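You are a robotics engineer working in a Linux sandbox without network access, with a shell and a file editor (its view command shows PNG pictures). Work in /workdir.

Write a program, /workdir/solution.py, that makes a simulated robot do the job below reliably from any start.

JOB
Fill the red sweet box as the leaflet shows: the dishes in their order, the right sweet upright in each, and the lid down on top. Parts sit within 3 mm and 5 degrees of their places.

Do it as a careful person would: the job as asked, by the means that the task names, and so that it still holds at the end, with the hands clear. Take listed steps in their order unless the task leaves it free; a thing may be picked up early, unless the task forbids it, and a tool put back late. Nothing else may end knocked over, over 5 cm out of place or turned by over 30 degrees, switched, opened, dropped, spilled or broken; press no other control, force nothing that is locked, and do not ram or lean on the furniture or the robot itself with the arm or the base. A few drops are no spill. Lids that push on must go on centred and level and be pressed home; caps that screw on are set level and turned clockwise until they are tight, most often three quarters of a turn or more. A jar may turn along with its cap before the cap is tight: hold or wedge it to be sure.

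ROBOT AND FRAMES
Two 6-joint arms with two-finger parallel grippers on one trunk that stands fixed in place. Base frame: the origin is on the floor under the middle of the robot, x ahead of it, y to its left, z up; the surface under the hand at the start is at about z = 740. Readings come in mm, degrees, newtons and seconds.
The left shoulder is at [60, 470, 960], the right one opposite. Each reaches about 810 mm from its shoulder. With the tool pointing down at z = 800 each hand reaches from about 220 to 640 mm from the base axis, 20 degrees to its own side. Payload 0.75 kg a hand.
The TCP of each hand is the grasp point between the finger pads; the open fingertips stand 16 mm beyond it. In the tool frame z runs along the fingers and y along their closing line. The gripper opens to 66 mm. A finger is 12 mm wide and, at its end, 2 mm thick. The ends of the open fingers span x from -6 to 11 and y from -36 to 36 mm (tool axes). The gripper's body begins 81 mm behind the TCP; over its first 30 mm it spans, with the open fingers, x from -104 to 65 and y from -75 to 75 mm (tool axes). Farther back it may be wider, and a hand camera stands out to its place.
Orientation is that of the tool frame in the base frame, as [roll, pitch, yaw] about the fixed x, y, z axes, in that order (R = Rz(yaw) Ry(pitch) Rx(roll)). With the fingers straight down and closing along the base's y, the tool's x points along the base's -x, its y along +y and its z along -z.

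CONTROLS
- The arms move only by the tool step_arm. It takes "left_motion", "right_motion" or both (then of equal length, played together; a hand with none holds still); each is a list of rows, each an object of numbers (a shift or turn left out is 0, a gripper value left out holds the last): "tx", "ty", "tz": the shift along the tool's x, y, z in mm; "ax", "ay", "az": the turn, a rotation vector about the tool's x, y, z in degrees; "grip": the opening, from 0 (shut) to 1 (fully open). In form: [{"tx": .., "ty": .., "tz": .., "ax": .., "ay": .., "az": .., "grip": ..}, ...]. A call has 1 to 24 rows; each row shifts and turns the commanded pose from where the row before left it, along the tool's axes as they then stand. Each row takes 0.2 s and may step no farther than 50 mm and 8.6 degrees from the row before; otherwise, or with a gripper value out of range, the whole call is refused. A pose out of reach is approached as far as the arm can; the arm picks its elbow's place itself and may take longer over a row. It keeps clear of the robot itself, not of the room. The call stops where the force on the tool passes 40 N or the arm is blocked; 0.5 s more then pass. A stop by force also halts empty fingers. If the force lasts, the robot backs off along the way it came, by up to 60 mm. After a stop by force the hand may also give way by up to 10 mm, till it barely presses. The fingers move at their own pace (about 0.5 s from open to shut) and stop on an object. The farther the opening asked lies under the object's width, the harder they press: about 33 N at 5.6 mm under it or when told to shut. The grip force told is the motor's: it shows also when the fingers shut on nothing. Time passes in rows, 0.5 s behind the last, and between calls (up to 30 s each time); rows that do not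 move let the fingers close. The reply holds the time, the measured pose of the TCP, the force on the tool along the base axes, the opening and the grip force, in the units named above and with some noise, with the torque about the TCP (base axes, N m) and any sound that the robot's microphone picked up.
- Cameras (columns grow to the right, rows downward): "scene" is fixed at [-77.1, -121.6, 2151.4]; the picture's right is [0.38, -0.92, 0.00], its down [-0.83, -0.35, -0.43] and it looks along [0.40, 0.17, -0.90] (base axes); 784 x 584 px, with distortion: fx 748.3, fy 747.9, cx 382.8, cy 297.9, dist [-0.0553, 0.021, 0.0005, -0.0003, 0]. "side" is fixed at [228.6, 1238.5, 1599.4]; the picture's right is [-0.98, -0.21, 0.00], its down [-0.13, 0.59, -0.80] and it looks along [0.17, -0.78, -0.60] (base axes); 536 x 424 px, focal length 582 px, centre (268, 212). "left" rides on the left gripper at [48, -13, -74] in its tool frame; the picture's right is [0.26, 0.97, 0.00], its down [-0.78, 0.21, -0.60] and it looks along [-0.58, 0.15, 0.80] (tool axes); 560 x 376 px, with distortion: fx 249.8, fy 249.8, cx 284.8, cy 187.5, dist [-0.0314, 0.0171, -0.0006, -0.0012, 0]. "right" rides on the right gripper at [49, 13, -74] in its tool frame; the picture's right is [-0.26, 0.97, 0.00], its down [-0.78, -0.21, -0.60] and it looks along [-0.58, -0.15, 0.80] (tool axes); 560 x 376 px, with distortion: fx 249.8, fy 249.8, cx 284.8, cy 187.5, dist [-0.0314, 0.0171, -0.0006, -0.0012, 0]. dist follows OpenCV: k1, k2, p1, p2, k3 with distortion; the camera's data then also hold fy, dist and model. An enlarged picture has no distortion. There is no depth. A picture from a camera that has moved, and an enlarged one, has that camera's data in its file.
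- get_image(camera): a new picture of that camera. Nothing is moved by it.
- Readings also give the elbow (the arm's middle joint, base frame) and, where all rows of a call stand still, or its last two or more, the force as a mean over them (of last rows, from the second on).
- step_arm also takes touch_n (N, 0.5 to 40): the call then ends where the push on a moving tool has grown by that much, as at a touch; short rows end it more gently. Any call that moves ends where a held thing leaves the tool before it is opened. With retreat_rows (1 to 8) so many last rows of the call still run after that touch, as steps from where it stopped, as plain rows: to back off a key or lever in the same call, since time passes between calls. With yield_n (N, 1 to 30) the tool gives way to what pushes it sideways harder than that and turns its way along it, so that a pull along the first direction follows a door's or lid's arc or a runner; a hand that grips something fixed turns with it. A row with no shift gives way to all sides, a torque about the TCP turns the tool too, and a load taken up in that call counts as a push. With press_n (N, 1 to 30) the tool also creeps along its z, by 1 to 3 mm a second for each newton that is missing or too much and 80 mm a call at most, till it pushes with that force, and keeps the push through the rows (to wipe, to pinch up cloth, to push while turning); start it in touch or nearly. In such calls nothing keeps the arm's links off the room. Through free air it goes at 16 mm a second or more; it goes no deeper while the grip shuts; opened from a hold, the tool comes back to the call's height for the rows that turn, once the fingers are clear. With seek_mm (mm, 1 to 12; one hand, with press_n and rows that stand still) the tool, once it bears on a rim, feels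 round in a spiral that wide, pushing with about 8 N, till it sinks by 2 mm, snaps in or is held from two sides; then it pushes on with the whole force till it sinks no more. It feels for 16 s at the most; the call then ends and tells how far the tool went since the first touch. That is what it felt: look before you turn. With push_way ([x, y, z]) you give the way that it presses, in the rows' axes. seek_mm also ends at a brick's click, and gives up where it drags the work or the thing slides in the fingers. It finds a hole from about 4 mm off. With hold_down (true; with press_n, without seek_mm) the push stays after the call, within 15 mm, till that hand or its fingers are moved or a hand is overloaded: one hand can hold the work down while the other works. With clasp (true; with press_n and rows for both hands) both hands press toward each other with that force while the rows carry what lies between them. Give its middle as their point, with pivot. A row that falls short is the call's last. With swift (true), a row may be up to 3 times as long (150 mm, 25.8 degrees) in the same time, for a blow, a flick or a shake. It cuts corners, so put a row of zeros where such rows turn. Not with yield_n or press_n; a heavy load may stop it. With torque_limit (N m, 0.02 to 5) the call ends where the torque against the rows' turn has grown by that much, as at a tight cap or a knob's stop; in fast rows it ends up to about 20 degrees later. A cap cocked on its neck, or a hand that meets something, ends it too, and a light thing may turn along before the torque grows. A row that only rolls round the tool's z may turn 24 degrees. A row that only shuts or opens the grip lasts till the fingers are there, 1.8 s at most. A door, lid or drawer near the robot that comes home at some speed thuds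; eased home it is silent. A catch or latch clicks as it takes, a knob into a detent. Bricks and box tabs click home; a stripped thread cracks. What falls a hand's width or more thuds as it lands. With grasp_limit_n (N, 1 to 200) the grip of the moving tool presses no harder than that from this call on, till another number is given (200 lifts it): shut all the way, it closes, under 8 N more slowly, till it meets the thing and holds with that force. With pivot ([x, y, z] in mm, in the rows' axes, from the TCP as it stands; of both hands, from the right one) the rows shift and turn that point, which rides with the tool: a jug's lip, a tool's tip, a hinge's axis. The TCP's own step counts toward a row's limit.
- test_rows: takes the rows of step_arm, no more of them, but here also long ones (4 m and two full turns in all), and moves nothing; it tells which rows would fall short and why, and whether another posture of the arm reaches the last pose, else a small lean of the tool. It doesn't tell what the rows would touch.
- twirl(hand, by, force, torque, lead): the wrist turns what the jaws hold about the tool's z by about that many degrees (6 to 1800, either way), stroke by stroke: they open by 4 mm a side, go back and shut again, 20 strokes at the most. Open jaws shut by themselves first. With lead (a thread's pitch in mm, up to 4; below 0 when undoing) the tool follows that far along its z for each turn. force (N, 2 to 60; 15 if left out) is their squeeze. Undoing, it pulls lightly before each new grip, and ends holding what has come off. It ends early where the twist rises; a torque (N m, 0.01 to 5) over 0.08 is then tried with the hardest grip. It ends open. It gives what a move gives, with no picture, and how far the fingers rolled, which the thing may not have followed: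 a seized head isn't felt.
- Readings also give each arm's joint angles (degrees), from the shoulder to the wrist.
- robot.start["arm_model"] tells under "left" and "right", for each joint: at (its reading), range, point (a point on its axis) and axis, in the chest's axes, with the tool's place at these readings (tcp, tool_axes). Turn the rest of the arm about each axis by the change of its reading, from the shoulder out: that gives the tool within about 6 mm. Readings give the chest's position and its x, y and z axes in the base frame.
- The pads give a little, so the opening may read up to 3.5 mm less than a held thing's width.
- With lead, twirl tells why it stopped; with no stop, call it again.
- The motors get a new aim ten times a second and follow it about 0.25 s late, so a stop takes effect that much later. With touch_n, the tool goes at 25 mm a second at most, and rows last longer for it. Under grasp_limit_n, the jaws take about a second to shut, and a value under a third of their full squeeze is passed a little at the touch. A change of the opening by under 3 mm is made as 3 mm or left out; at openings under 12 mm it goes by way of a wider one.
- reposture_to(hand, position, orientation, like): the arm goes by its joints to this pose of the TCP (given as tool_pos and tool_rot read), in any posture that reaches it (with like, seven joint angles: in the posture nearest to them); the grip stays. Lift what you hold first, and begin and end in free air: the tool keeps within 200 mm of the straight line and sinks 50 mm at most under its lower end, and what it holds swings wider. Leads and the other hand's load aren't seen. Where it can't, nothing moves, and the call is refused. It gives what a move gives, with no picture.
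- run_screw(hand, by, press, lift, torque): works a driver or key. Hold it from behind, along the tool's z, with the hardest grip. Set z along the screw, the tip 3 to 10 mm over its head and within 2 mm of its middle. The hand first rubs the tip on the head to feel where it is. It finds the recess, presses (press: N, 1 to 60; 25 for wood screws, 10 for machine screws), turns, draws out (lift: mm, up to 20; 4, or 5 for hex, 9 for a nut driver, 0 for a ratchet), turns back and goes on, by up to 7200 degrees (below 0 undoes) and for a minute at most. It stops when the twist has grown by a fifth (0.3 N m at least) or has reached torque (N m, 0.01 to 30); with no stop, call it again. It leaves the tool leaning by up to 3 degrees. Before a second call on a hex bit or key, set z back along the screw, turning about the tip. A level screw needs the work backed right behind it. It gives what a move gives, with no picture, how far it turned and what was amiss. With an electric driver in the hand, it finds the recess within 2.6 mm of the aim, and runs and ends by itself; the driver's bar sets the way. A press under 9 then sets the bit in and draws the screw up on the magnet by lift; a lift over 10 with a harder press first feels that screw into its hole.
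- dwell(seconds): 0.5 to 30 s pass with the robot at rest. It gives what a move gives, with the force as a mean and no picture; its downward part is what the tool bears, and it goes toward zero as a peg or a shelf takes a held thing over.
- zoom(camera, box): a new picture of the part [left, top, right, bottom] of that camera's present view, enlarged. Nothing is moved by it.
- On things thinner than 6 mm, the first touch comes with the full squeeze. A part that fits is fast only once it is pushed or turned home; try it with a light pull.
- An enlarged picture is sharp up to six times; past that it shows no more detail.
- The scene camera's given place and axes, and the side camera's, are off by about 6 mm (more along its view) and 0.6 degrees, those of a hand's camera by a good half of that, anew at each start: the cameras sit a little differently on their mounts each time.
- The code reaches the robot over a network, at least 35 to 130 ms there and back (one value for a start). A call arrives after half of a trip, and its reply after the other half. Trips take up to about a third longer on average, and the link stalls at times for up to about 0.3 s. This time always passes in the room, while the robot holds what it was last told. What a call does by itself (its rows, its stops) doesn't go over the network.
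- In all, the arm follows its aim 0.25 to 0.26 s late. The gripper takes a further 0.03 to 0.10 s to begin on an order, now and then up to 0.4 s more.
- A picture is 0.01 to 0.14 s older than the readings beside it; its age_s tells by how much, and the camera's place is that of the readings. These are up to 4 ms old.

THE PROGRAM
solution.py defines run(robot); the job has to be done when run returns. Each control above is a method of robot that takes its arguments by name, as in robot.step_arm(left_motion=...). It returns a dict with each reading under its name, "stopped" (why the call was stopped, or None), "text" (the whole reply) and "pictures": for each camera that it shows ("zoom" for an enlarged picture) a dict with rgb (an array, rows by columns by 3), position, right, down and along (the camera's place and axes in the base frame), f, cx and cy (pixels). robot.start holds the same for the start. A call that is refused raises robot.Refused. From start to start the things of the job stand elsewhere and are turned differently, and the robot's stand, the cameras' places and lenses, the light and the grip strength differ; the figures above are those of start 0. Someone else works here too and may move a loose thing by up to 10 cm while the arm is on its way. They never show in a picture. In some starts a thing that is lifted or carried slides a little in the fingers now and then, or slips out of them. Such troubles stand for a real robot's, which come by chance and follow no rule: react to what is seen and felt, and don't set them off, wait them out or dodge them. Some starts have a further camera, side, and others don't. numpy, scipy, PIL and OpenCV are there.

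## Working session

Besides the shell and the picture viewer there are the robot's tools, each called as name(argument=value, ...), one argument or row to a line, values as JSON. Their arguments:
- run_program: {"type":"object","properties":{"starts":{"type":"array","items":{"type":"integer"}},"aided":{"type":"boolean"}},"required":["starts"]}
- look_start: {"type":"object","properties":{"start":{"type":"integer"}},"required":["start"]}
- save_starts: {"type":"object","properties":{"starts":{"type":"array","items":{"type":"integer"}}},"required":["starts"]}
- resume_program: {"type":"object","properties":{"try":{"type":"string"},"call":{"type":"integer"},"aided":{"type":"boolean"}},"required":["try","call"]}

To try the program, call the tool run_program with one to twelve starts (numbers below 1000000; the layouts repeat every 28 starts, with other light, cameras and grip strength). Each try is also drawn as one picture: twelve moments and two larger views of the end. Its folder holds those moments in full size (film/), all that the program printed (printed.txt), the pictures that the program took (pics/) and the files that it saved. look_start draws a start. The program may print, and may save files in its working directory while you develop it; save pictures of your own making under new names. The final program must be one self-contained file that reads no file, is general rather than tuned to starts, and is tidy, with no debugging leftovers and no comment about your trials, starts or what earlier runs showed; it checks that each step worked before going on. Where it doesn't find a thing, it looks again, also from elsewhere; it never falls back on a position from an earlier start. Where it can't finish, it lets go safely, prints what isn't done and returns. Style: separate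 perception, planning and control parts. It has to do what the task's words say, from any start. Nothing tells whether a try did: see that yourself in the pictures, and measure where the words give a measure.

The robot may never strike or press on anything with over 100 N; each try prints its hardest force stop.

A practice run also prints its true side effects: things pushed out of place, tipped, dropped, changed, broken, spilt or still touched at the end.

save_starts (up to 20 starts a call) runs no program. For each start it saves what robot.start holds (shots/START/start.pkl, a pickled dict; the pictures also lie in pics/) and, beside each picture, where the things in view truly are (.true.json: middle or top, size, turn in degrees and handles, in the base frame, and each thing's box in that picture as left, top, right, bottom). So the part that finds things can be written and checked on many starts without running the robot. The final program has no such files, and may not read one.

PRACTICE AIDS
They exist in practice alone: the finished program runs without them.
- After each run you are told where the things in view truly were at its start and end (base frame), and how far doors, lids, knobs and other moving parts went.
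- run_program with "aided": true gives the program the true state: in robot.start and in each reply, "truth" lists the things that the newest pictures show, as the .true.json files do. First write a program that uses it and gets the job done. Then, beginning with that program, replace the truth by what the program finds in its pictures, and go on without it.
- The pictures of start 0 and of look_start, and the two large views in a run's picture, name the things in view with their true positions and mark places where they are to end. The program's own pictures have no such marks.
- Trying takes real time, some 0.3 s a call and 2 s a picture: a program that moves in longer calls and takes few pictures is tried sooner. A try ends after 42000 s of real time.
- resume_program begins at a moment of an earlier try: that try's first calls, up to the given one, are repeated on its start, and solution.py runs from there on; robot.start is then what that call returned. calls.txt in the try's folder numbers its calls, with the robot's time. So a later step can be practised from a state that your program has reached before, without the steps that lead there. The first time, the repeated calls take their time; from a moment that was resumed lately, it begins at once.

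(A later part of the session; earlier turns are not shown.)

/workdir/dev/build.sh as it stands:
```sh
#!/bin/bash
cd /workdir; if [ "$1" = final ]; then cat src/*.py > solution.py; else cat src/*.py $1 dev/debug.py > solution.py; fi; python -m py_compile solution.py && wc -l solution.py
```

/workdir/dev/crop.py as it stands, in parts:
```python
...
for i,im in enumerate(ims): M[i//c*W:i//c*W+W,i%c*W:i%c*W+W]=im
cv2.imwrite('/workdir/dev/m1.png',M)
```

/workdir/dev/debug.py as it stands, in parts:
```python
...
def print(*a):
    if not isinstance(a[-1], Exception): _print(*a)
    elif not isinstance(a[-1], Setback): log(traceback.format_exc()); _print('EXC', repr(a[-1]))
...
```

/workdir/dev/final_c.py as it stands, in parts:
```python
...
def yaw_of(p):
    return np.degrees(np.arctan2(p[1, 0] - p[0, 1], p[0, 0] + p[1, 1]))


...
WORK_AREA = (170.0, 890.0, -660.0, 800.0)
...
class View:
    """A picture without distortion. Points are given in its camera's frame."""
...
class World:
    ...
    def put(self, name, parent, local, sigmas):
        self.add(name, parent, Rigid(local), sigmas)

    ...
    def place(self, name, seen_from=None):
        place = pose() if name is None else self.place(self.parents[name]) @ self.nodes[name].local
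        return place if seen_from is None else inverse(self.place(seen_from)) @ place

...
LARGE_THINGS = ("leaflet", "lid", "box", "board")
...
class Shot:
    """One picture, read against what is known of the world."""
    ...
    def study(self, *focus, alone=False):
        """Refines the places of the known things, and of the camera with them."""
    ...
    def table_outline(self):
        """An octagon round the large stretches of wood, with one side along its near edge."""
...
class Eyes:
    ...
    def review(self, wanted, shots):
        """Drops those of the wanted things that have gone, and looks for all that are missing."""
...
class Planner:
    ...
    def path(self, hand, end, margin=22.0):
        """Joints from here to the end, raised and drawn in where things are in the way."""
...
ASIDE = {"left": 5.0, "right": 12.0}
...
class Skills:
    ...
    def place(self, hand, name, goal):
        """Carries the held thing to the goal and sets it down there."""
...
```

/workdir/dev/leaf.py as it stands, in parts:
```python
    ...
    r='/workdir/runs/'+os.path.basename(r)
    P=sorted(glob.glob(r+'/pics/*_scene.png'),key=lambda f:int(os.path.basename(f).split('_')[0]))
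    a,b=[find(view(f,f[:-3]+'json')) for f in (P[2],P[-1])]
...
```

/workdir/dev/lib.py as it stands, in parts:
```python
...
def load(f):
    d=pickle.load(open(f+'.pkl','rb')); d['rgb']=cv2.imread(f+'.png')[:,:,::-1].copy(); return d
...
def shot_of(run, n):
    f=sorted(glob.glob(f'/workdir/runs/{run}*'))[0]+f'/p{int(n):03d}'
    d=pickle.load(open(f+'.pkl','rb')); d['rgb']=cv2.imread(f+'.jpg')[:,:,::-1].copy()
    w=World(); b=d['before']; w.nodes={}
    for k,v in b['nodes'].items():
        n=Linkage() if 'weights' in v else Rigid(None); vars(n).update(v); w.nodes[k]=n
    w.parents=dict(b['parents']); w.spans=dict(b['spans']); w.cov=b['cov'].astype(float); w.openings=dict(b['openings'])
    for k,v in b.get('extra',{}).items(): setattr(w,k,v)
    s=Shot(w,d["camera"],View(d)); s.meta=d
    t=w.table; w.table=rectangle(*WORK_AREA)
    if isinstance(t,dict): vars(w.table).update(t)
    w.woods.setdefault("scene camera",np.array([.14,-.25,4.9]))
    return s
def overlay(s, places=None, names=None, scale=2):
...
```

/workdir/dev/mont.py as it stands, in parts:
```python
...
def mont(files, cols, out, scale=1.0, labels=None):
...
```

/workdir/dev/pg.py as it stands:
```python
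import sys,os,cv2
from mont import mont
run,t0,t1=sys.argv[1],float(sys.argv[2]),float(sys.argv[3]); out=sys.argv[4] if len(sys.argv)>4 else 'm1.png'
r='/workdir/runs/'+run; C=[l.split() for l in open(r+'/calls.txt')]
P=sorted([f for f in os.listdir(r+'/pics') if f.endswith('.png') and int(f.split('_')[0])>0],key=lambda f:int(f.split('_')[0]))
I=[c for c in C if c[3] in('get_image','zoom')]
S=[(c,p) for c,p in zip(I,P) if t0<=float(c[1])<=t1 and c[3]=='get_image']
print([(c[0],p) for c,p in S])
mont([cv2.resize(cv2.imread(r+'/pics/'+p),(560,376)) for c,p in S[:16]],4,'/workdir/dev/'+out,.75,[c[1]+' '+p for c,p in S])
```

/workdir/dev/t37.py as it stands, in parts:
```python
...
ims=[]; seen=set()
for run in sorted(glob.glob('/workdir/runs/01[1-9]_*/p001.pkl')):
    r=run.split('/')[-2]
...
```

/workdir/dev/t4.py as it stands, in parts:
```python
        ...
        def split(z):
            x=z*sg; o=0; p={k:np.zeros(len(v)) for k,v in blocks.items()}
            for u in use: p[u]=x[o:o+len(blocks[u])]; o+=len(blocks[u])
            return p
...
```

View /workdir/runs/027_start8403/film.png

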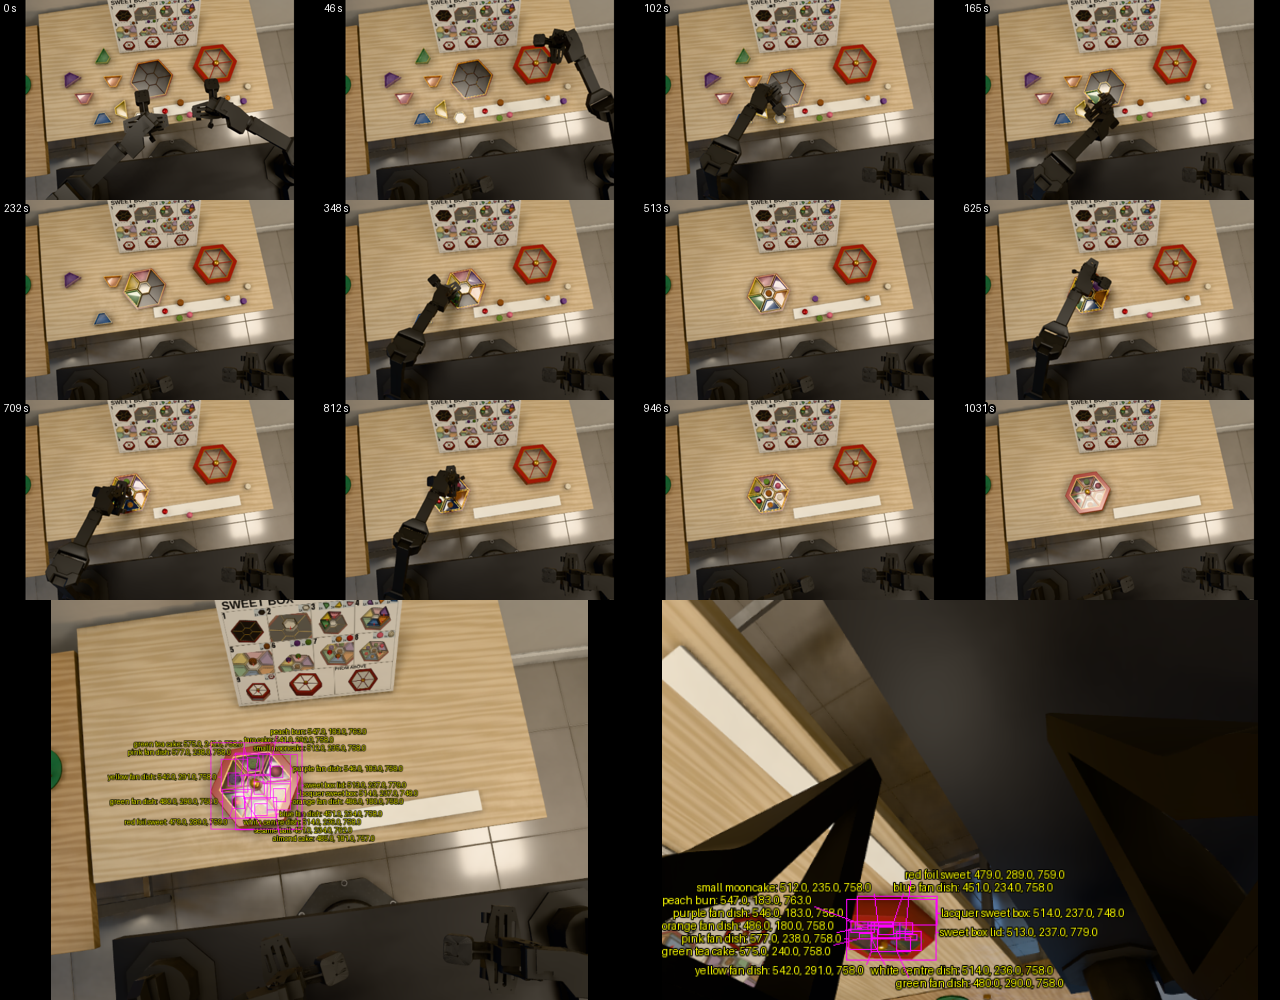

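```bash
cd /workdir/dev; cat ../src/d_vision.py; cat mont.py; grep -n "def standing" -A6 ../src/b_parts.py; grep -n "def distance" -A14 ../src/b_parts.py
```

```text
# ======================================================================================
# Perception: fitting shapes to the edges in one picture
# ======================================================================================

EDGE_DIRECTIONS = 12
CLEAR_STEP = 0.11  # the relative change of colour over a slack that counts as half an edge


def hidden(eye, points, faces):
    """Which points lie behind one of the triangles, seen from the eye."""
    if not len(faces) or not len(points):
        return np.zeros(len(points), bool)
    a, b, c = (faces - eye).transpose(1, 0, 2)
    rays = points - eye
    volume = np.einsum("ij,ij->i", a, np.cross(b, c))
    u, v, w = (rays @ (np.cross(p, q) * np.sign(volume)[:, None]).T
               for p, q in ((a, b), (b, c), (c, a)))
    behind = (u + v + w) * (1 - 0.6 / norm(rays, axis=1))[:, None] > np.abs(volume)
    return ((u >= 0) & (v >= 0) & (w >= 0) & behind).any(1)


def closeness(slack):
    """A table that turns quarter pixels from an edge into a score from 1 to 0."""
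    return np.float32(np.exp(-0.5 * (np.arange(256) / 4 / slack) ** 2).round(6))


class View:
    """A picture without distortion. Points are given in its camera's frame."""

    def __init__(self, picture):
        self.rgb, self.f = picture["rgb"], picture["f"]
        self.centre = np.array([picture["cx"], picture["cy"]])
        self.size = np.array(self.rgb.shape[1::-1])
        self.lens = np.array([[self.f, 0, self.centre[0]], [0, self.f, self.centre[1]], [0, 0, 1]])
        if picture.get("dist") is not None:
            real = self.lens.copy()
            real[1, 1] = picture["fy"]
            self.rgb = cv2.remap(
                self.rgb, *cv2.initUndistortRectifyMap(real, np.array(picture["dist"]), None,
                                                       self.lens, self.size, cv2.CV_32FC1),
                cv2.INTER_CUBIC, borderMode=cv2.BORDER_REPLICATE)
        axes = np.c_[picture["right"], picture["down"], picture["along"]]
        self.told_pose = pose(picture["position"], Rotation.from_matrix(axes).as_matrix())
        self.smooth = cv2.GaussianBlur(self.rgb.astype(np.float32), (0, 0), 0.6) + 25

    @property
    def log(self):
        return cv2.log(self.smooth)

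    def pixels(self, points):
        return points[..., :2] / np.maximum(points[..., 2:], 1) * self.f + self.centre

    def shows(self, points, margin=4):
        pixels = self.pixels(points)
        return (points[..., 2] > 20) & ((pixels > margin) & (pixels < self.size - 1 - margin)).all(-1)

    def values_at(self, image, points):
        columns, rows = np.clip(self.pixels(points).round(), 0, self.size - 1).astype(int).T
        return image[rows, columns]

    def directions(self, edges):
        """The class of each edge piece's normal in the picture."""
        run = np.diff(self.pixels(edges.ends), axis=1)[:, 0]
        share = np.arctan2(run[:, 1], run[:, 0]) / np.pi + 0.5
        return np.round(share * EDGE_DIRECTIONS).astype(int) % EDGE_DIRECTIONS

    def edge_distance(self):
        """For each class of direction, how many quarter pixels each pixel is from such an edge."""
        smooth = cv2.GaussianBlur(self.log, (0, 0), 0.7)
        gx, gy = cv2.Sobel(smooth, -1, 1, 0), cv2.Sobel(smooth, -1, 0, 1)
        xx, yy, xy = (gx * gx).sum(2), (gy * gy).sum(2), (gx * gy).sum(2)
        angle, strength = 0.5 * np.arctan2(2 * xy, xx - yy), np.sqrt(xx + yy) * 250
        edges = cv2.Canny((strength * np.cos(angle)).astype(np.int16),
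                          (strength * np.sin(angle)).astype(np.int16), 60, 130, L2gradient=True) > 0
        step = np.pi / EDGE_DIRECTIONS
        blank = [~edges | (np.abs(wrap(angle - k * step, np.pi)) > 1.1 * step)
                 for k in range(EDGE_DIRECTIONS)]
        return np.stack([cv2.convertScaleAbs(cv2.distanceTransform(np.uint8(b), cv2.DIST_L2, 3), alpha=4)
                         for b in blank])

    def steps_across(self, edges, reach, slack):
        """Looks so many slacks (of so many pixels) across each piece: gives its normal, and the
        offsets and weights of the clearest steps in colour."""
        a, b = self.pixels(edges.ends).transpose(1, 0, 2)
        normal = unit(b - a)[:, ::-1] * (-1, 1)
        across, along = np.arange(-reach - 1, reach + 1.01, 0.5), np.linspace(0.08, 0.92, 9)
        grid = (a[:, None, None] + along[:, None, None] * (b - a)[:, None, None]
                + across[:, None] * normal[:, None, None] * slack)
        colours = cv2.remap(self.smooth, grid.astype(np.float32).reshape(len(a), -1, 2), None,
                            cv2.INTER_LINEAR, borderMode=cv2.BORDER_REPLICATE)
        profile = colours.reshape(*grid.shape[:3], 3).mean(1)
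        steps = profile[:, 2:] - profile[:, :-2]
        slope, contrast = norm(steps, axis=2), norm(steps / profile[:, 1:-1], axis=2)[:, 1:-1]
        before, here, after = slope[:, :-2], slope[:, 1:-1], slope[:, 2:]
        offsets = across[2:-2] + np.clip(0.25 * (before - after) / np.minimum(before - 2 * here + after, -1e-9), -1, 1)
        weights = ((here > before) & (here >= after)) / (1 + (CLEAR_STEP / (contrast + 1e-6)) ** 2)
        weights *= 1 - np.maximum(-np.sign(steps[:, 1:-1, 0]) * edges.signs[:, None], 0)
        best = np.arange(len(a))[:, None], np.argsort(-weights, axis=1)[:, :2 + int(reach / 2)]
        return normal, offsets[best], weights[best]

    def colours_within(self, points):
        mask = np.zeros(self.rgb.shape[:2], np.uint8)
        cv2.fillConvexPoly(mask, cv2.convexHull(self.pixels(points).round().astype(np.int32)), 1)
        return np.log(self.smooth[mask > 0])


def visible_edges(view, shape, place, blockers=()):
    """The shape's edge pieces that the picture should show, with the shape at this place in
    the camera's frame and these triangles in the way."""
    edges = shape.edges(inverse(place)[:3, 3])
    points = apply(place, edges.middles)
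    keep = view.shows(points)
    for faces in (apply(place, shape.faces), *blockers):
        keep[keep] = ~hidden(np.zeros(3), points[keep], faces)
    return edges[keep]


def pixel_spread(view, edges, place, spread):
    """How many pixels the edges may be off, if the place is unsure by these twists (columns)."""
    points = edges.middles[::max(1, len(edges) // 20)]
    there = view.pixels(apply(place, points))
    moved = [view.pixels(apply(twisted(place, twist), points)) - there for twist in spread.T]
    return np.sqrt(np.square(moved).sum((0, 2)).mean())


def search_place(view, edges, place, spread, patch=None, seed=0, crowd=700, rounds=9):
    """The place, within some multiples of the spread, where the edges match best. A patch gives
    points on the thing's surface, and a map of the picture that tells where they may lie."""
    random = np.random.default_rng(seed)
    edges = edges[::1 + len(edges) // 160]
    classes = view.directions(edges.moved(place))
    arms = np.float32(np.vstack([edges.middles, patch[0]] if patch else [edges.middles]) @ place[:3, :3].T)
    trials = np.r_[np.zeros((1, spread.shape[1])), random.normal(size=(4 * crowd, spread.shape[1]))]
    on_edge, within = np.s_[:, :len(edges)], np.s_[:, len(edges):]
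    for _ in range(rounds):
        twists = trials @ spread.T
        pixels = view.pixels(arms @ np.float32(turn(twists[:, 3:]).transpose(0, 2, 1))
                             + np.float32(place[:3, 3] + twists[:, None, :3]))
        slack = np.clip(np.sqrt(pixels[:200].var(0).sum(1).mean()) / 4, 1.2, 10)
        columns, rows = np.clip(pixels + 0.5, 0, view.size - 1).astype(int).transpose(2, 0, 1)
        distances = view.edge_distance[classes, rows[on_edge], columns[on_edge]]
        scores = closeness(slack)[distances].mean(1) - 0.002 * (trials ** 2).sum(1)
        if patch:
            scores += patch[1][rows[within], columns[within]].mean(1)
        elite = trials[np.argsort(-scores)[:40]]
        parent, one, other = random.integers(0, len(elite), (3, crowd))
        steps = (elite[one] - elite[other]) * random.uniform(0.1, 0.7, (crowd, 1))
        trials = np.r_[elite, elite[parent // random.integers(1, 4, crowd)] + steps]
    return twisted(place, spread @ trials[0])


def match_steps(slopes, offsets, weights, states, widths):
    """Draws each state to where its pieces lie on steps; gives the states, and for each
    piece its miss and how well it matches."""
    squares = np.einsum("ni,nj->nij", slopes, slopes).reshape(len(slopes), -1)
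    size = slopes.shape[1]
    for width in (*widths, None):
        misses = offsets - (states @ slopes.T).astype(np.float32)[..., None]
        matches = weights / (1 + (misses / (width or widths[-1])) ** 2) ** 2
        best = matches.argmax(2)[..., None]
        misses, matches = (np.take_along_axis(values, best, 2)[..., 0] for values in (misses, matches))
        if width:
            pull = matches * 2 / width ** 2
            states = states + np.linalg.solve((pull @ squares).reshape(-1, size, size) + np.eye(size),
                                              ((pull * misses) @ slopes - states)[..., None])[..., 0]
    return states, misses, matches


class Fit:
    """A shape's place refined on the picture's edges, from many starts within the spread.
    Its score is the share of the pieces that lie on an edge; slopes and misses are the weighted
    equations for a further twist; rivals are the twists to places that match nearly as well."""

    STARTS = np.random.default_rng(0).normal(size=(150, 6)) * np.linspace(0, 1.3, 150)[:, None]

    def __init__(self, view, edges, place, spread, roughness=Shape.roughness):
        self.view, self.edges, self.place = view, edges, place
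        self.slack = max(1.0, roughness * view.f / np.median(apply(place, edges.middles)[:, 2]))
        doubt = pixel_spread(view, edges, place, spread) / self.slack
        if doubt > 9:
            self.place = place = search_place(view, edges, place, spread)
            firmness = np.linalg.inv(spread @ spread.T + 1e-4 * np.eye(6)) + np.eye(6) / 4
            spread, doubt = square_root(np.linalg.inv(firmness)), 5
        slopes, offsets, weights = self.look(3 + 1.7 * doubt)
        states, _, matches = match_steps(slopes @ spread, offsets, weights, self.STARTS, (3, 2.2, 1.7, 1.5, 1.5))
        merits = matches.mean(1) - 0.006 * (states ** 2).sum(1)
        state, odds = states[merits.argmax()], np.exp((merits - merits.max()) / 0.02)
        self.rivals = spread @ (states - state).T * np.sqrt(odds / odds.sum())
        self.place = twisted(place, spread @ state)
        slopes, offsets, weights = self.look(3.5)
        (state,), (misses,), (matches,) = match_steps(
            slopes @ spread, offsets + (slopes @ spread @ state)[:, None], weights, state[None], (1.5,) * 3)
        self.place = twisted(place, spread @ state)
        trust = np.sqrt(2 * matches)
        self.slopes, self.misses, self.score = slopes * trust[:, None], misses * trust, matches.mean()

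    def look(self, reach):
        """The steps across the pieces, and how far a twist moves the pieces, in slacks."""
        edges = self.edges.moved(self.place)
        normal, offsets, weights = self.view.steps_across(edges, reach, self.slack)
        points = edges.middles
        pull = np.c_[normal, -(normal * points[:, :2]).sum(1) / points[:, 2]] * self.view.f / points[:, 2:]
        slopes = np.c_[pull, np.radians(np.cross(points - self.place[:3, 3], pull))]
        return slopes / self.slack, np.float32(offsets), np.float32(weights)


def patch_near(mask, pixel, reach):
    """The pixels of the patch in a mask that is the largest for its distance from a pixel."""
    _, labels, stats, centres = cv2.connectedComponentsWithStats(np.uint8(mask))
    merits = stats[:, cv2.CC_STAT_AREA] * np.exp(-(norm(centres - pixel, axis=1) / reach) ** 2)
    return np.argwhere(mask & (labels == np.r_[0, merits[1:]].argmax()))[:, ::-1]


def match_planes(shape, planes):
    """The pose, leaning or on a side, at which the shape just touches these planes (normal and
    distance) from within, and the share of them that it touches."""
    random = np.random.default_rng(0)
    corners = np.vstack([shape.outline.corners(0.7, z) for z in (1, shape.top)])
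    normals, distances = planes[:, :3], planes[:, 3]
    rotations = Rotation.from_quat(random.normal(size=(9000, 4))).as_matrix()
    for scatter in (6, 3, 1.5, 0):
        rotations = rotations[rotations[:, 2, 2] > -0.3]
        gaps = distances - (corners @ rotations.transpose(0, 2, 1) @ normals.T).max(1)
        trust = np.ones_like(gaps)
        for width in (20, 10, 5, 3, 3):
            pulls = normals.T * trust[:, None] ** 2
            spots = np.linalg.solve(pulls @ normals, pulls @ gaps[..., None])[..., 0]
            trust = 1 / (1 + ((gaps - spots @ normals.T) / width) ** 2)
        feet = spots[:, 2] + (rotations[:, 2] @ corners.T).min(1) - TABLE_Z
        shares = trust.mean(1) * (-7 < feet) * (feet < 38)
        best = np.argsort(-shares)[:40]
        match = pose(spots[best[0]], rotations[best[0]]), shares[best[0]]
        rotations = turn(random.normal(size=(1200, 3)) * scatter) @ rotations[np.resize(best, 1200)]
    return match


def sweep_table(view, camera, shape, yaws, step, area):
    """Tries the shape all over an area (x0, x1, y0, y1) of the table. Gives the places that
    match better than their surroundings, the best first."""
    x0, x1, y0, y1 = area
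    grid = int((y1 - y0) / step) + 1, int((x1 - x0) / step) + 1
    to_camera = inverse(camera)
    scale = view.f / (camera[2, 3] - TABLE_Z)
    near = (closeness(max(1.0, 0.7 * step * scale))[distances] for distances in view.edge_distance)
    near = [n - 0.7 * cv2.blur(n, (int(30 * scale),) * 2) for n in near]
    strides = view.lens @ to_camera[:3, [1, 0]] * step
    scores = np.zeros((len(yaws), *grid[::-1]), np.float32)
    for score, yaw in zip(scores, yaws):
        typical = to_camera @ shape.standing((x0 + x1) / 2, (y0 + y1) / 2, yaw)
        edges = shape.edges(inverse(typical)[:3, 3])
        keep = np.flatnonzero(~hidden(inverse(typical)[:3, 3], edges.middles, shape.faces))
        keep = keep[np.linspace(0, len(keep) - 1, min(len(keep), 48)).astype(int)]
        classes = view.directions(edges.moved(typical))
        corners = apply(to_camera @ shape.standing(x0, y0, yaw), edges.middles) @ view.lens.T
        for i in keep:
            score += cv2.warpPerspective(near[classes[i]], np.c_[strides, corners[i]], grid,
                                         flags=cv2.INTER_NEAREST | cv2.WARP_INVERSE_MAP) / len(keep)
    best = scores.max(0)
    window = np.ones((int(min(shape.radius, 60) / step) | 1,) * 2, np.uint8)
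    peaks = np.argwhere((best == cv2.dilate(best, window)) & (best > 0.2))
    return [shape.standing(x0 + i * step, y0 + j * step, yaws[scores[:, i, j].argmax()])
            for i, j in sorted(peaks, key=lambda peak: -best[tuple(peak)])]
import sys, cv2, numpy as np
def mont(files, cols, out, scale=1.0, labels=None):
    ims=[cv2.imread(f) if isinstance(f,str) else f for f in files]
    ims=[cv2.resize(i,None,fx=scale,fy=scale,interpolation=cv2.INTER_AREA) for i in ims]
    h=max(i.shape[0] for i in ims); w=max(i.shape[1] for i in ims)
    rows=(len(ims)+cols-1)//cols
    M=np.zeros((rows*h,cols*w,3),np.uint8)
    for k,i in enumerate(ims):
        r,c=divmod(k,cols); M[r*h:r*h+i.shape[0],c*w:c*w+i.shape[1]]=i
        if labels: cv2.putText(M,str(labels[k]),(c*w+4,r*h+16),0,0.5,(0,255,255),1)
    cv2.imwrite(out,M)
if __name__=='__main__':
    out,cols,scale=sys.argv[1],int(sys.argv[2]),float(sys.argv[3])
    mont(sys.argv[4:],cols,out,scale,[f[-28:] for f in sys.argv[4:]])
169:    def standing(self, x, y, yaw=0.0):
170-        return pose((x, y, TABLE_Z + self.waist), about(2, yaw) @ about(1, -self.lean))
171-
172-
173-class Box(Shape):
174-    symmetry = 60.0
175-
45:    def distance(self, points):
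46-        return self.sides(points).max(-1)
47-
48-
49-def hexagon(apothem):
50-    return Outline(range(30, 360, 60), apothem)
51-
52-
53-def circle(radius):
54-    return Outline(range(0, 360, 30), radius)
55-
56-
57-def rectangle(x0, x1, y0, y1):
58-    return Outline((0, 90, 180, 270), (x1, y1, -x0, -y0))
59-
--
158:    def distance(self, points):
159-        """Distance of points from the shape, below zero inside it."""
160-        result = np.inf
161-        for outline, top, wall in self.prisms:
162-            side = outline.distance(points)
163-            up = np.maximum(points[..., 2] - top, -self.waist - points[..., 2])
164-            side = np.maximum(side, -side - wall)
165-            outside = np.hypot(np.maximum(side, 0), np.maximum(up, 0))
166-            result = np.minimum(result, outside + np.minimum(np.maximum(side, up), 0))
167-        return result
168-
169-    def standing(self, x, y, yaw=0.0):
170-        return pose((x, y, TABLE_Z + self.waist), about(2, yaw) @ about(1, -self.lean))
171-
172-
```

```bash
cd /workdir/dev; nproc; cat > leaf3.py <<'E'
from lib import *
import os, multiprocessing as mp
def view(f):
    d=json.load(open(f[:-3]+'json')); d['rgb']=cv2.imread(f)[:,:,::-1].copy(); return View(d)
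def one(r):
    if 'shots' in r: v=view(r+'/pics/000_scene.png')
    elif os.path.exists(r+'/p001.pkl'): v=shot_of(os.path.basename(r),1).view
    else: v=view(sorted(glob.glob(r+'/pics/*_scene.png'),key=lambda f:int(os.path.basename(f).split('_')[0]))[2])
    w=World(); w.put('scene camera',None,v.told_pose,(7,7,14,.6,.6,.6)); s=Shot(w,'scene',v); w.table=s.table_outline()
    e=Eyes.__new__(Eyes); e.world=w; e.review(LARGE_THINGS,[(s,WORK_AREA)]); s.study()
    t=os.path.basename(r)+' '+' '.join(f'{k[:3]}{int(100*x)}' for k,x in s.scores.items())
    return cv2.resize(overlay(s,scale=1),(330,246),interpolation=cv2.INTER_AREA), t, (w.place('leaflet')[:3,3].round(), round(yaw_of(w.place('leaflet')))) if 'leaflet' in w.things else None
with mp.Pool(4) as p: R=p.map(one,sys.argv[1:])
for _,t,p in R: print(t,p)
mont([r[0] for r in R],6,'/workdir/dev/m1.png',1,[r[1].split()[0] for r in R])
E
OMP_NUM_THREADS=1 python leaf3.py ../runs/02[3467]_*
```

```text
2
023_start20 lea75 lid90 box55 boa79 (array([671., 196., 744.]), 20)
023_start21 lea68 lid85 box61 boa79 (array([671., -35., 745.]), -14)
023_start22 lea84 lid86 box66 boa69 (array([698., 107., 746.]), 17)
023_start23 lea82 lid83 box67 boa65 (array([681.,  93., 745.]), 16)
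023_start24 lea79 lid86 box64 boa73 (array([638.,  34., 747.]), -11)
023_start25 lea75 lid81 box61 boa67 (array([676., 113., 746.]), 8)
024_start26 lea82 lid84 box63 boa71 (array([695.,  31., 745.]), 10)
024_start27 lea71 lid81 box58 boa73 (array([659., 121., 744.]), 5)
024_start43 lea79 lid79 box63 boa72 (array([655., -98., 746.]), 1)
024_start45 lea77 lid80 box65 boa60 (array([ 693., -103.,  746.]), -7)
024_start56 lea83 lid83 box70 boa72 (array([728., 179., 747.]), -6)
024_start60 lea82 lid88 box64 boa70 (array([693., -61., 746.]), 2)
026_start1009 lea85 lid83 box64 boa78 (array([729., -20., 745.]), -1)
026_start20011 lea81 lid83 box60 boa69 (array([699.,  38., 745.]), 24)
026_start300003 lea76 lid79 box65 boa63 (array([682., -55., 745.]), -17)
026_start437 lea84 lid85 box64 boa75 (array([704., -92., 744.]), -7)
026_start5550 lea75 lid78 box61 boa76 (array([696., -13., 747.]), -19)
026_start777000 lea84 lid84 box68 boa67 (array([734., 172., 746.]), -7)
027_start14005 lea66 lid83 box53 boa76 (array([641., 209., 746.]), 15)
027_start280008 lea85 lid88 box65 boa72 (array([749., 185., 745.]), 17)
027_start2802 lea86 lid84 box66 boa76 (array([692.,  96., 743.]), -9)
027_start56007 lea82 lid86 box64 boa73 (array([715., 116., 745.]), 0)
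027_start840015 lea80 lid84 box63 boa73 (array([ 659., -102.,  744.]), 2)
027_start8403 lea35 lid88 boa77 (array([469.,  26., 757.]), -2)
```

View /workdir/dev/m1.png

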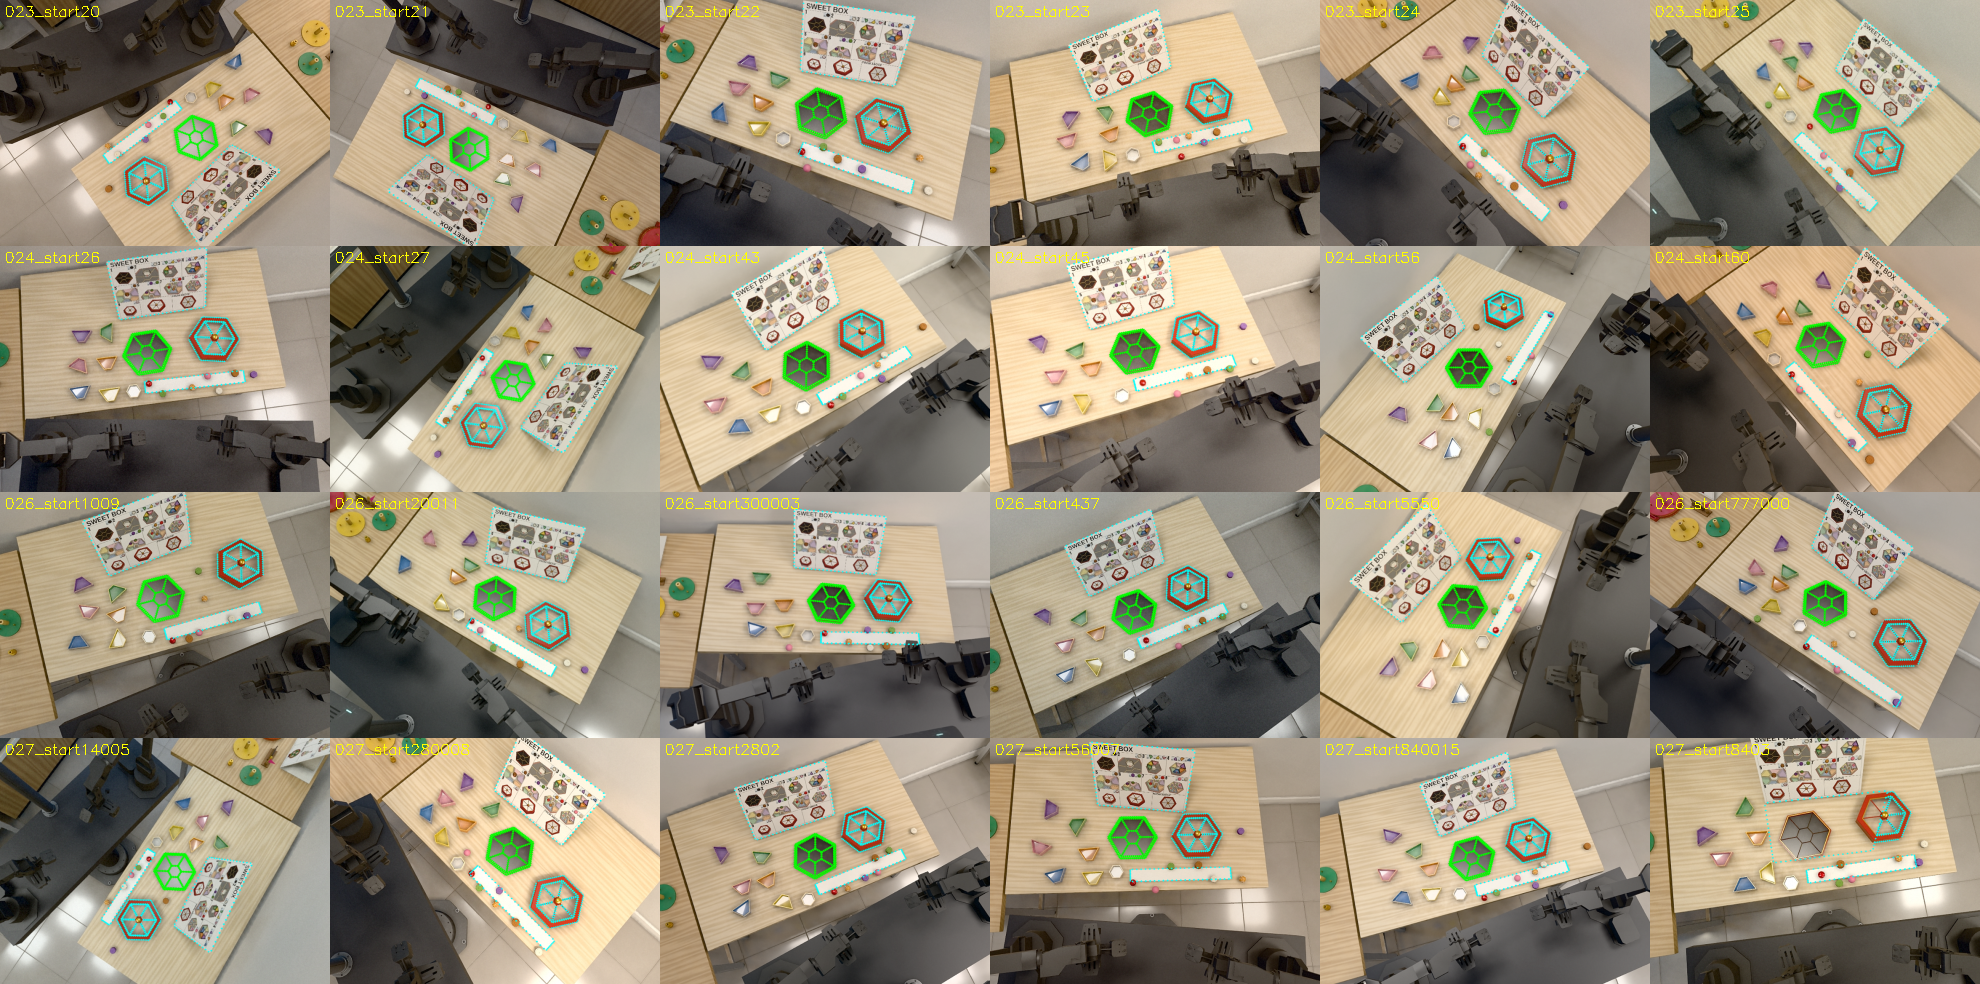

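```bash
cd /workdir
grep -n "class Lid" -A32 src/b_parts.py; grep -n "class Box" -A22 src/b_parts.py;  grep -n "WORK_AREA =" src/*.py; dev/build.sh
```

```text
200:class Lid(Shape):
201-    symmetry = 60.0
202-
203-    def __init__(self):
204-        super().__init__()
205-        profile = ((101, 0), (101, 35.6), (99, 37.9), (81.3, 37.9), (78, 37.9), (78, 35.9))
206-        self.add_bands([hexagon(a).corners(z=z) for a, z in profile], "ooo==.", capped=False)
207-        spoke = ((1.85, 35.9), (1.85, 37.4), (-1.85, 37.4), (-1.85, 35.9))
208-        for angle in range(0, 360, 60):
209-            ends, across = np.outer((20, 86), heading(angle)), heading(angle - 90)
210-            self.add_bands([ends + across * w + UP * z for w, z in spoke], "oooo", False, False)
211-        self.add_bands([circle(r).corners(z=z) for r, z in ((16, 36), (KNOB_RADIUS, 60))], "..")
212-        self.prisms = [(hexagon(101), 37.9, np.inf), (circle(KNOB_RADIUS), KNOB_MIDDLE + KNOB_RADIUS, np.inf)]
213-
214-
215-class Sheet(Shape):
216-    piece = 20.0
217-    fewest = 8
218-
219-    def __init__(self, outline, top, lean=0.0):
220-        super().__init__()
221-        self.lean = lean
222-        self.add_bands([outline.corners(z=z) for z in (0, top)], "o=")
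223-        self.prisms = [(outline, top, np.inf)]
224-
225-
226-class Sweet(Shape):
227-    """A round sweet; its origin lies at the height where it is gripped."""
228-
229-    symmetry = 0.0
230-    roughness = 0.7
231-    OUTLINE_PIECES = 24
232-
173:class Box(Shape):
174-    symmetry = 60.0
175-
176-    def __init__(self):
177-        super().__init__()
178-        profile = ((101, 0), (101.2, BOX_FLANGE), (96.3, BOX_FLANGE), (96.3, 15), (95.2, 16),
179-                   (93, 16), (92.1, 15), (92.3, 4.5))
180-        self.add_bands([hexagon(a).corners(z=z) for a, z in profile], "o=.=o+++")
181-        hub, rim = hexagon(31).corners(), hexagon(93).corners()
182-        rib = ((1.6, 4.5), (1.6, 8.45), (0, 11), (-1.6, 8.45), (-1.6, 4.5))
183-        for i in range(6):
184-            for ends in (np.array([hub[i - 1], hub[i]]), np.array([hub[i], rim[i]])):
185-                across = unit(np.cross(ends[1] - ends[0], UP))
186-                self.add_bands([ends + across * w + UP * z for w, z in rib], ".-o+.", False, False)
187-        self.prisms = [(hexagon(96.5), 16, 4.2), (hexagon(101), BOX_FLANGE, 8),
188-                       (hexagon(101), BOX_FLOOR, np.inf)]
189-
190-
191-class Dish(Shape):
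192-    def __init__(self, outline, symmetry):
193-        super().__init__()
194-        self.symmetry = symmetry
195-        profile = ((1.5, 0), (0.2, 1.5), (0, 25.2), (DISH_WALL, 25.2), (3.0, 5.6), (4.85, 3.4))
src/b_parts.py:314:WORK_AREA = (170.0, 890.0, -660.0, 800.0)
2636 solution.py
```

resume_program(
  try="027_start840015",
  call=771,
  aided=true,
)

```text
start 840015: the program ran to its end; ended at 1656 s after 395 calls; force stops 0; side effects: none; picture: runs/028_start840015/film.png
truly, at the start (base frame, mm): lacquer sweet box middle [492.0, 3.0, 748.0], turned -96.0 degrees; white centre dish middle [345.0, 121.0, 753.0], turned 11.0 degrees; pink fan dish middle [560.0, 417.0, 753.0], turned -114.0 degrees; yellow fan dish middle [392.0, 247.0, 753.0], turned -108.0 degrees; green fan dish middle [618.0, 248.0, 753.0], turned -81.0 degrees; blue fan dish middle [429.0, 374.0, 753.0], turned 59.0 degrees; orange fan dish middle [507.0, 212.0, 753.0], turned -99.0 degrees; purple fan dish middle [743.0, 341.0, 753.0], turned -127.0 degrees; small mooncake middle [337.0, -548.0, 749.0], turned -172.0 degrees; green tea cake middle [287.0, -42.0, 753.0], turned 147.0 degrees; taro cake middle [251.0, -229.0, 749.0], turned -100.0 degrees; red foil sweet middle [286.0, 20.0, 750.0], turned 33.0 degrees; sesame ball middle [311.0, -252.0, 759.0], turned 140.0 degrees; almond cake middle [331.0, -307.0, 753.0], turned -82.0 degrees; peach bun middle [315.0, -162.0, 760.0], turned 132.0 degrees; sweet box lid middle [473.0, -288.0, 770.0], turned -96.0 degrees
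truly, at the end (base frame, mm): lacquer sweet box middle [460.0, 150.0, 748.0], turned -96.0 degrees; white centre dish middle [460.0, 149.0, 758.0], turned 84.0 degrees; pink fan dish middle [522.0, 142.0, 758.0], turned -96.0 degrees; yellow fan dish middle [497.0, 200.0, 758.0], turned -36.0 degrees; green fan dish middle [435.0, 208.0, 758.0], turned 24.0 degrees; blue fan dish middle [398.0, 157.0, 758.0], turned 83.0 degrees; orange fan dish middle [423.0, 101.0, 758.0], turned 144.0 degrees; purple fan dish middle [484.0, 93.0, 758.0], turned -157.0 degrees; small mooncake middle [461.0, 149.0, 758.0], turned -42.0 degrees; green tea cake middle [521.0, 143.0, 758.0], turned -115.0 degrees; taro cake middle [496.0, 200.0, 758.0], turned -55.0 degrees; red foil sweet middle [435.0, 208.0, 759.0], turned 57.0 degrees; sesame ball middle [397.0, 157.0, 762.0], turned -173.0 degrees; almond cake middle [424.0, 101.0, 757.0], turned 84.0 degrees; peach bun middle [484.0, 93.0, 763.0], turned 155.0 degrees; sweet box lid middle [460.0, 151.0, 779.0], turned -36.0 degrees
The box is filled and shut.
```

save_starts(
  starts=[100,101,102,103,104,105,106,107,108,109,110,111,112,113,114,115,116,117,118,119],
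)

```text
shots/100: start.pkl, pics/000_scene.true.json, pics/000_right.true.json, pics/000_left.true.json, pics/000_side.true.json
shots/101: start.pkl, pics/000_scene.true.json, pics/000_right.true.json, pics/000_left.true.json, pics/000_side.true.json
shots/102: start.pkl, pics/000_scene.true.json, pics/000_right.true.json, pics/000_left.true.json, pics/000_side.true.json
shots/103: start.pkl, pics/000_scene.true.json, pics/000_right.true.json, pics/000_left.true.json, pics/000_side.true.json
shots/104: start.pkl, pics/000_scene.true.json, pics/000_right.true.json, pics/000_left.true.json, pics/000_side.true.json
shots/105: start.pkl, pics/000_scene.true.json, pics/000_right.true.json, pics/000_left.true.json, pics/000_side.true.json
shots/106: start.pkl, pics/000_scene.true.json, pics/000_right.true.json, pics/000_left.true.json, pics/000_side.true.json
shots/107: start.pkl, pics/000_scene.true.json, pics/000_right.true.json, pics/000_left.true.json, pics/000_side.true.json
shots/108: start.pkl, pics/000_scene.true.json, pics/000_right.true.json, pics/000_left.true.json, pics/000_side.true.json
shots/109: start.pkl, pics/000_scene.true.json, pics/000_right.true.json, pics/000_left.true.json, pics/000_side.true.json
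shots/110: start.pkl, pics/000_scene.true.json, pics/000_right.true.json, pics/000_left.true.json, pics/000_side.true.json
shots/111: start.pkl, pics/000_scene.true.json, pics/000_right.true.json, pics/000_left.true.json, pics/000_side.true.json
shots/112: start.pkl, pics/000_scene.true.json, pics/000_right.true.json, pics/000_left.true.json, pics/000_side.true.json
shots/113: start.pkl, pics/000_scene.true.json, pics/000_right.true.json, pics/000_left.true.json, pics/000_side.true.json
shots/114: start.pkl, pics/000_scene.true.json, pics/000_right.true.json, pics/000_left.true.json, pics/000_side.true.json
shots/115: start.pkl, pics/000_scene.true.json, pics/000_right.true.json, pics/000_left.true.json, pics/000_side.true.json
shots/116: start.pkl, pics/000_scene.true.json, pics/000_right.true.json, pics/000_left.true.json, pics/000_side.true.json
shots/117: start.pkl, pics/000_scene.true.json, pics/000_right.true.json, pics/000_left.true.json, pics/000_side.true.json
shots/118: start.pkl, pics/000_scene.true.json, pics/000_right.true.json, pics/000_left.true.json, pics/000_side.true.json
shots/119: start.pkl, pics/000_scene.true.json, pics/000_right.true.json, pics/000_left.true.json, pics/000_side.true.json
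```

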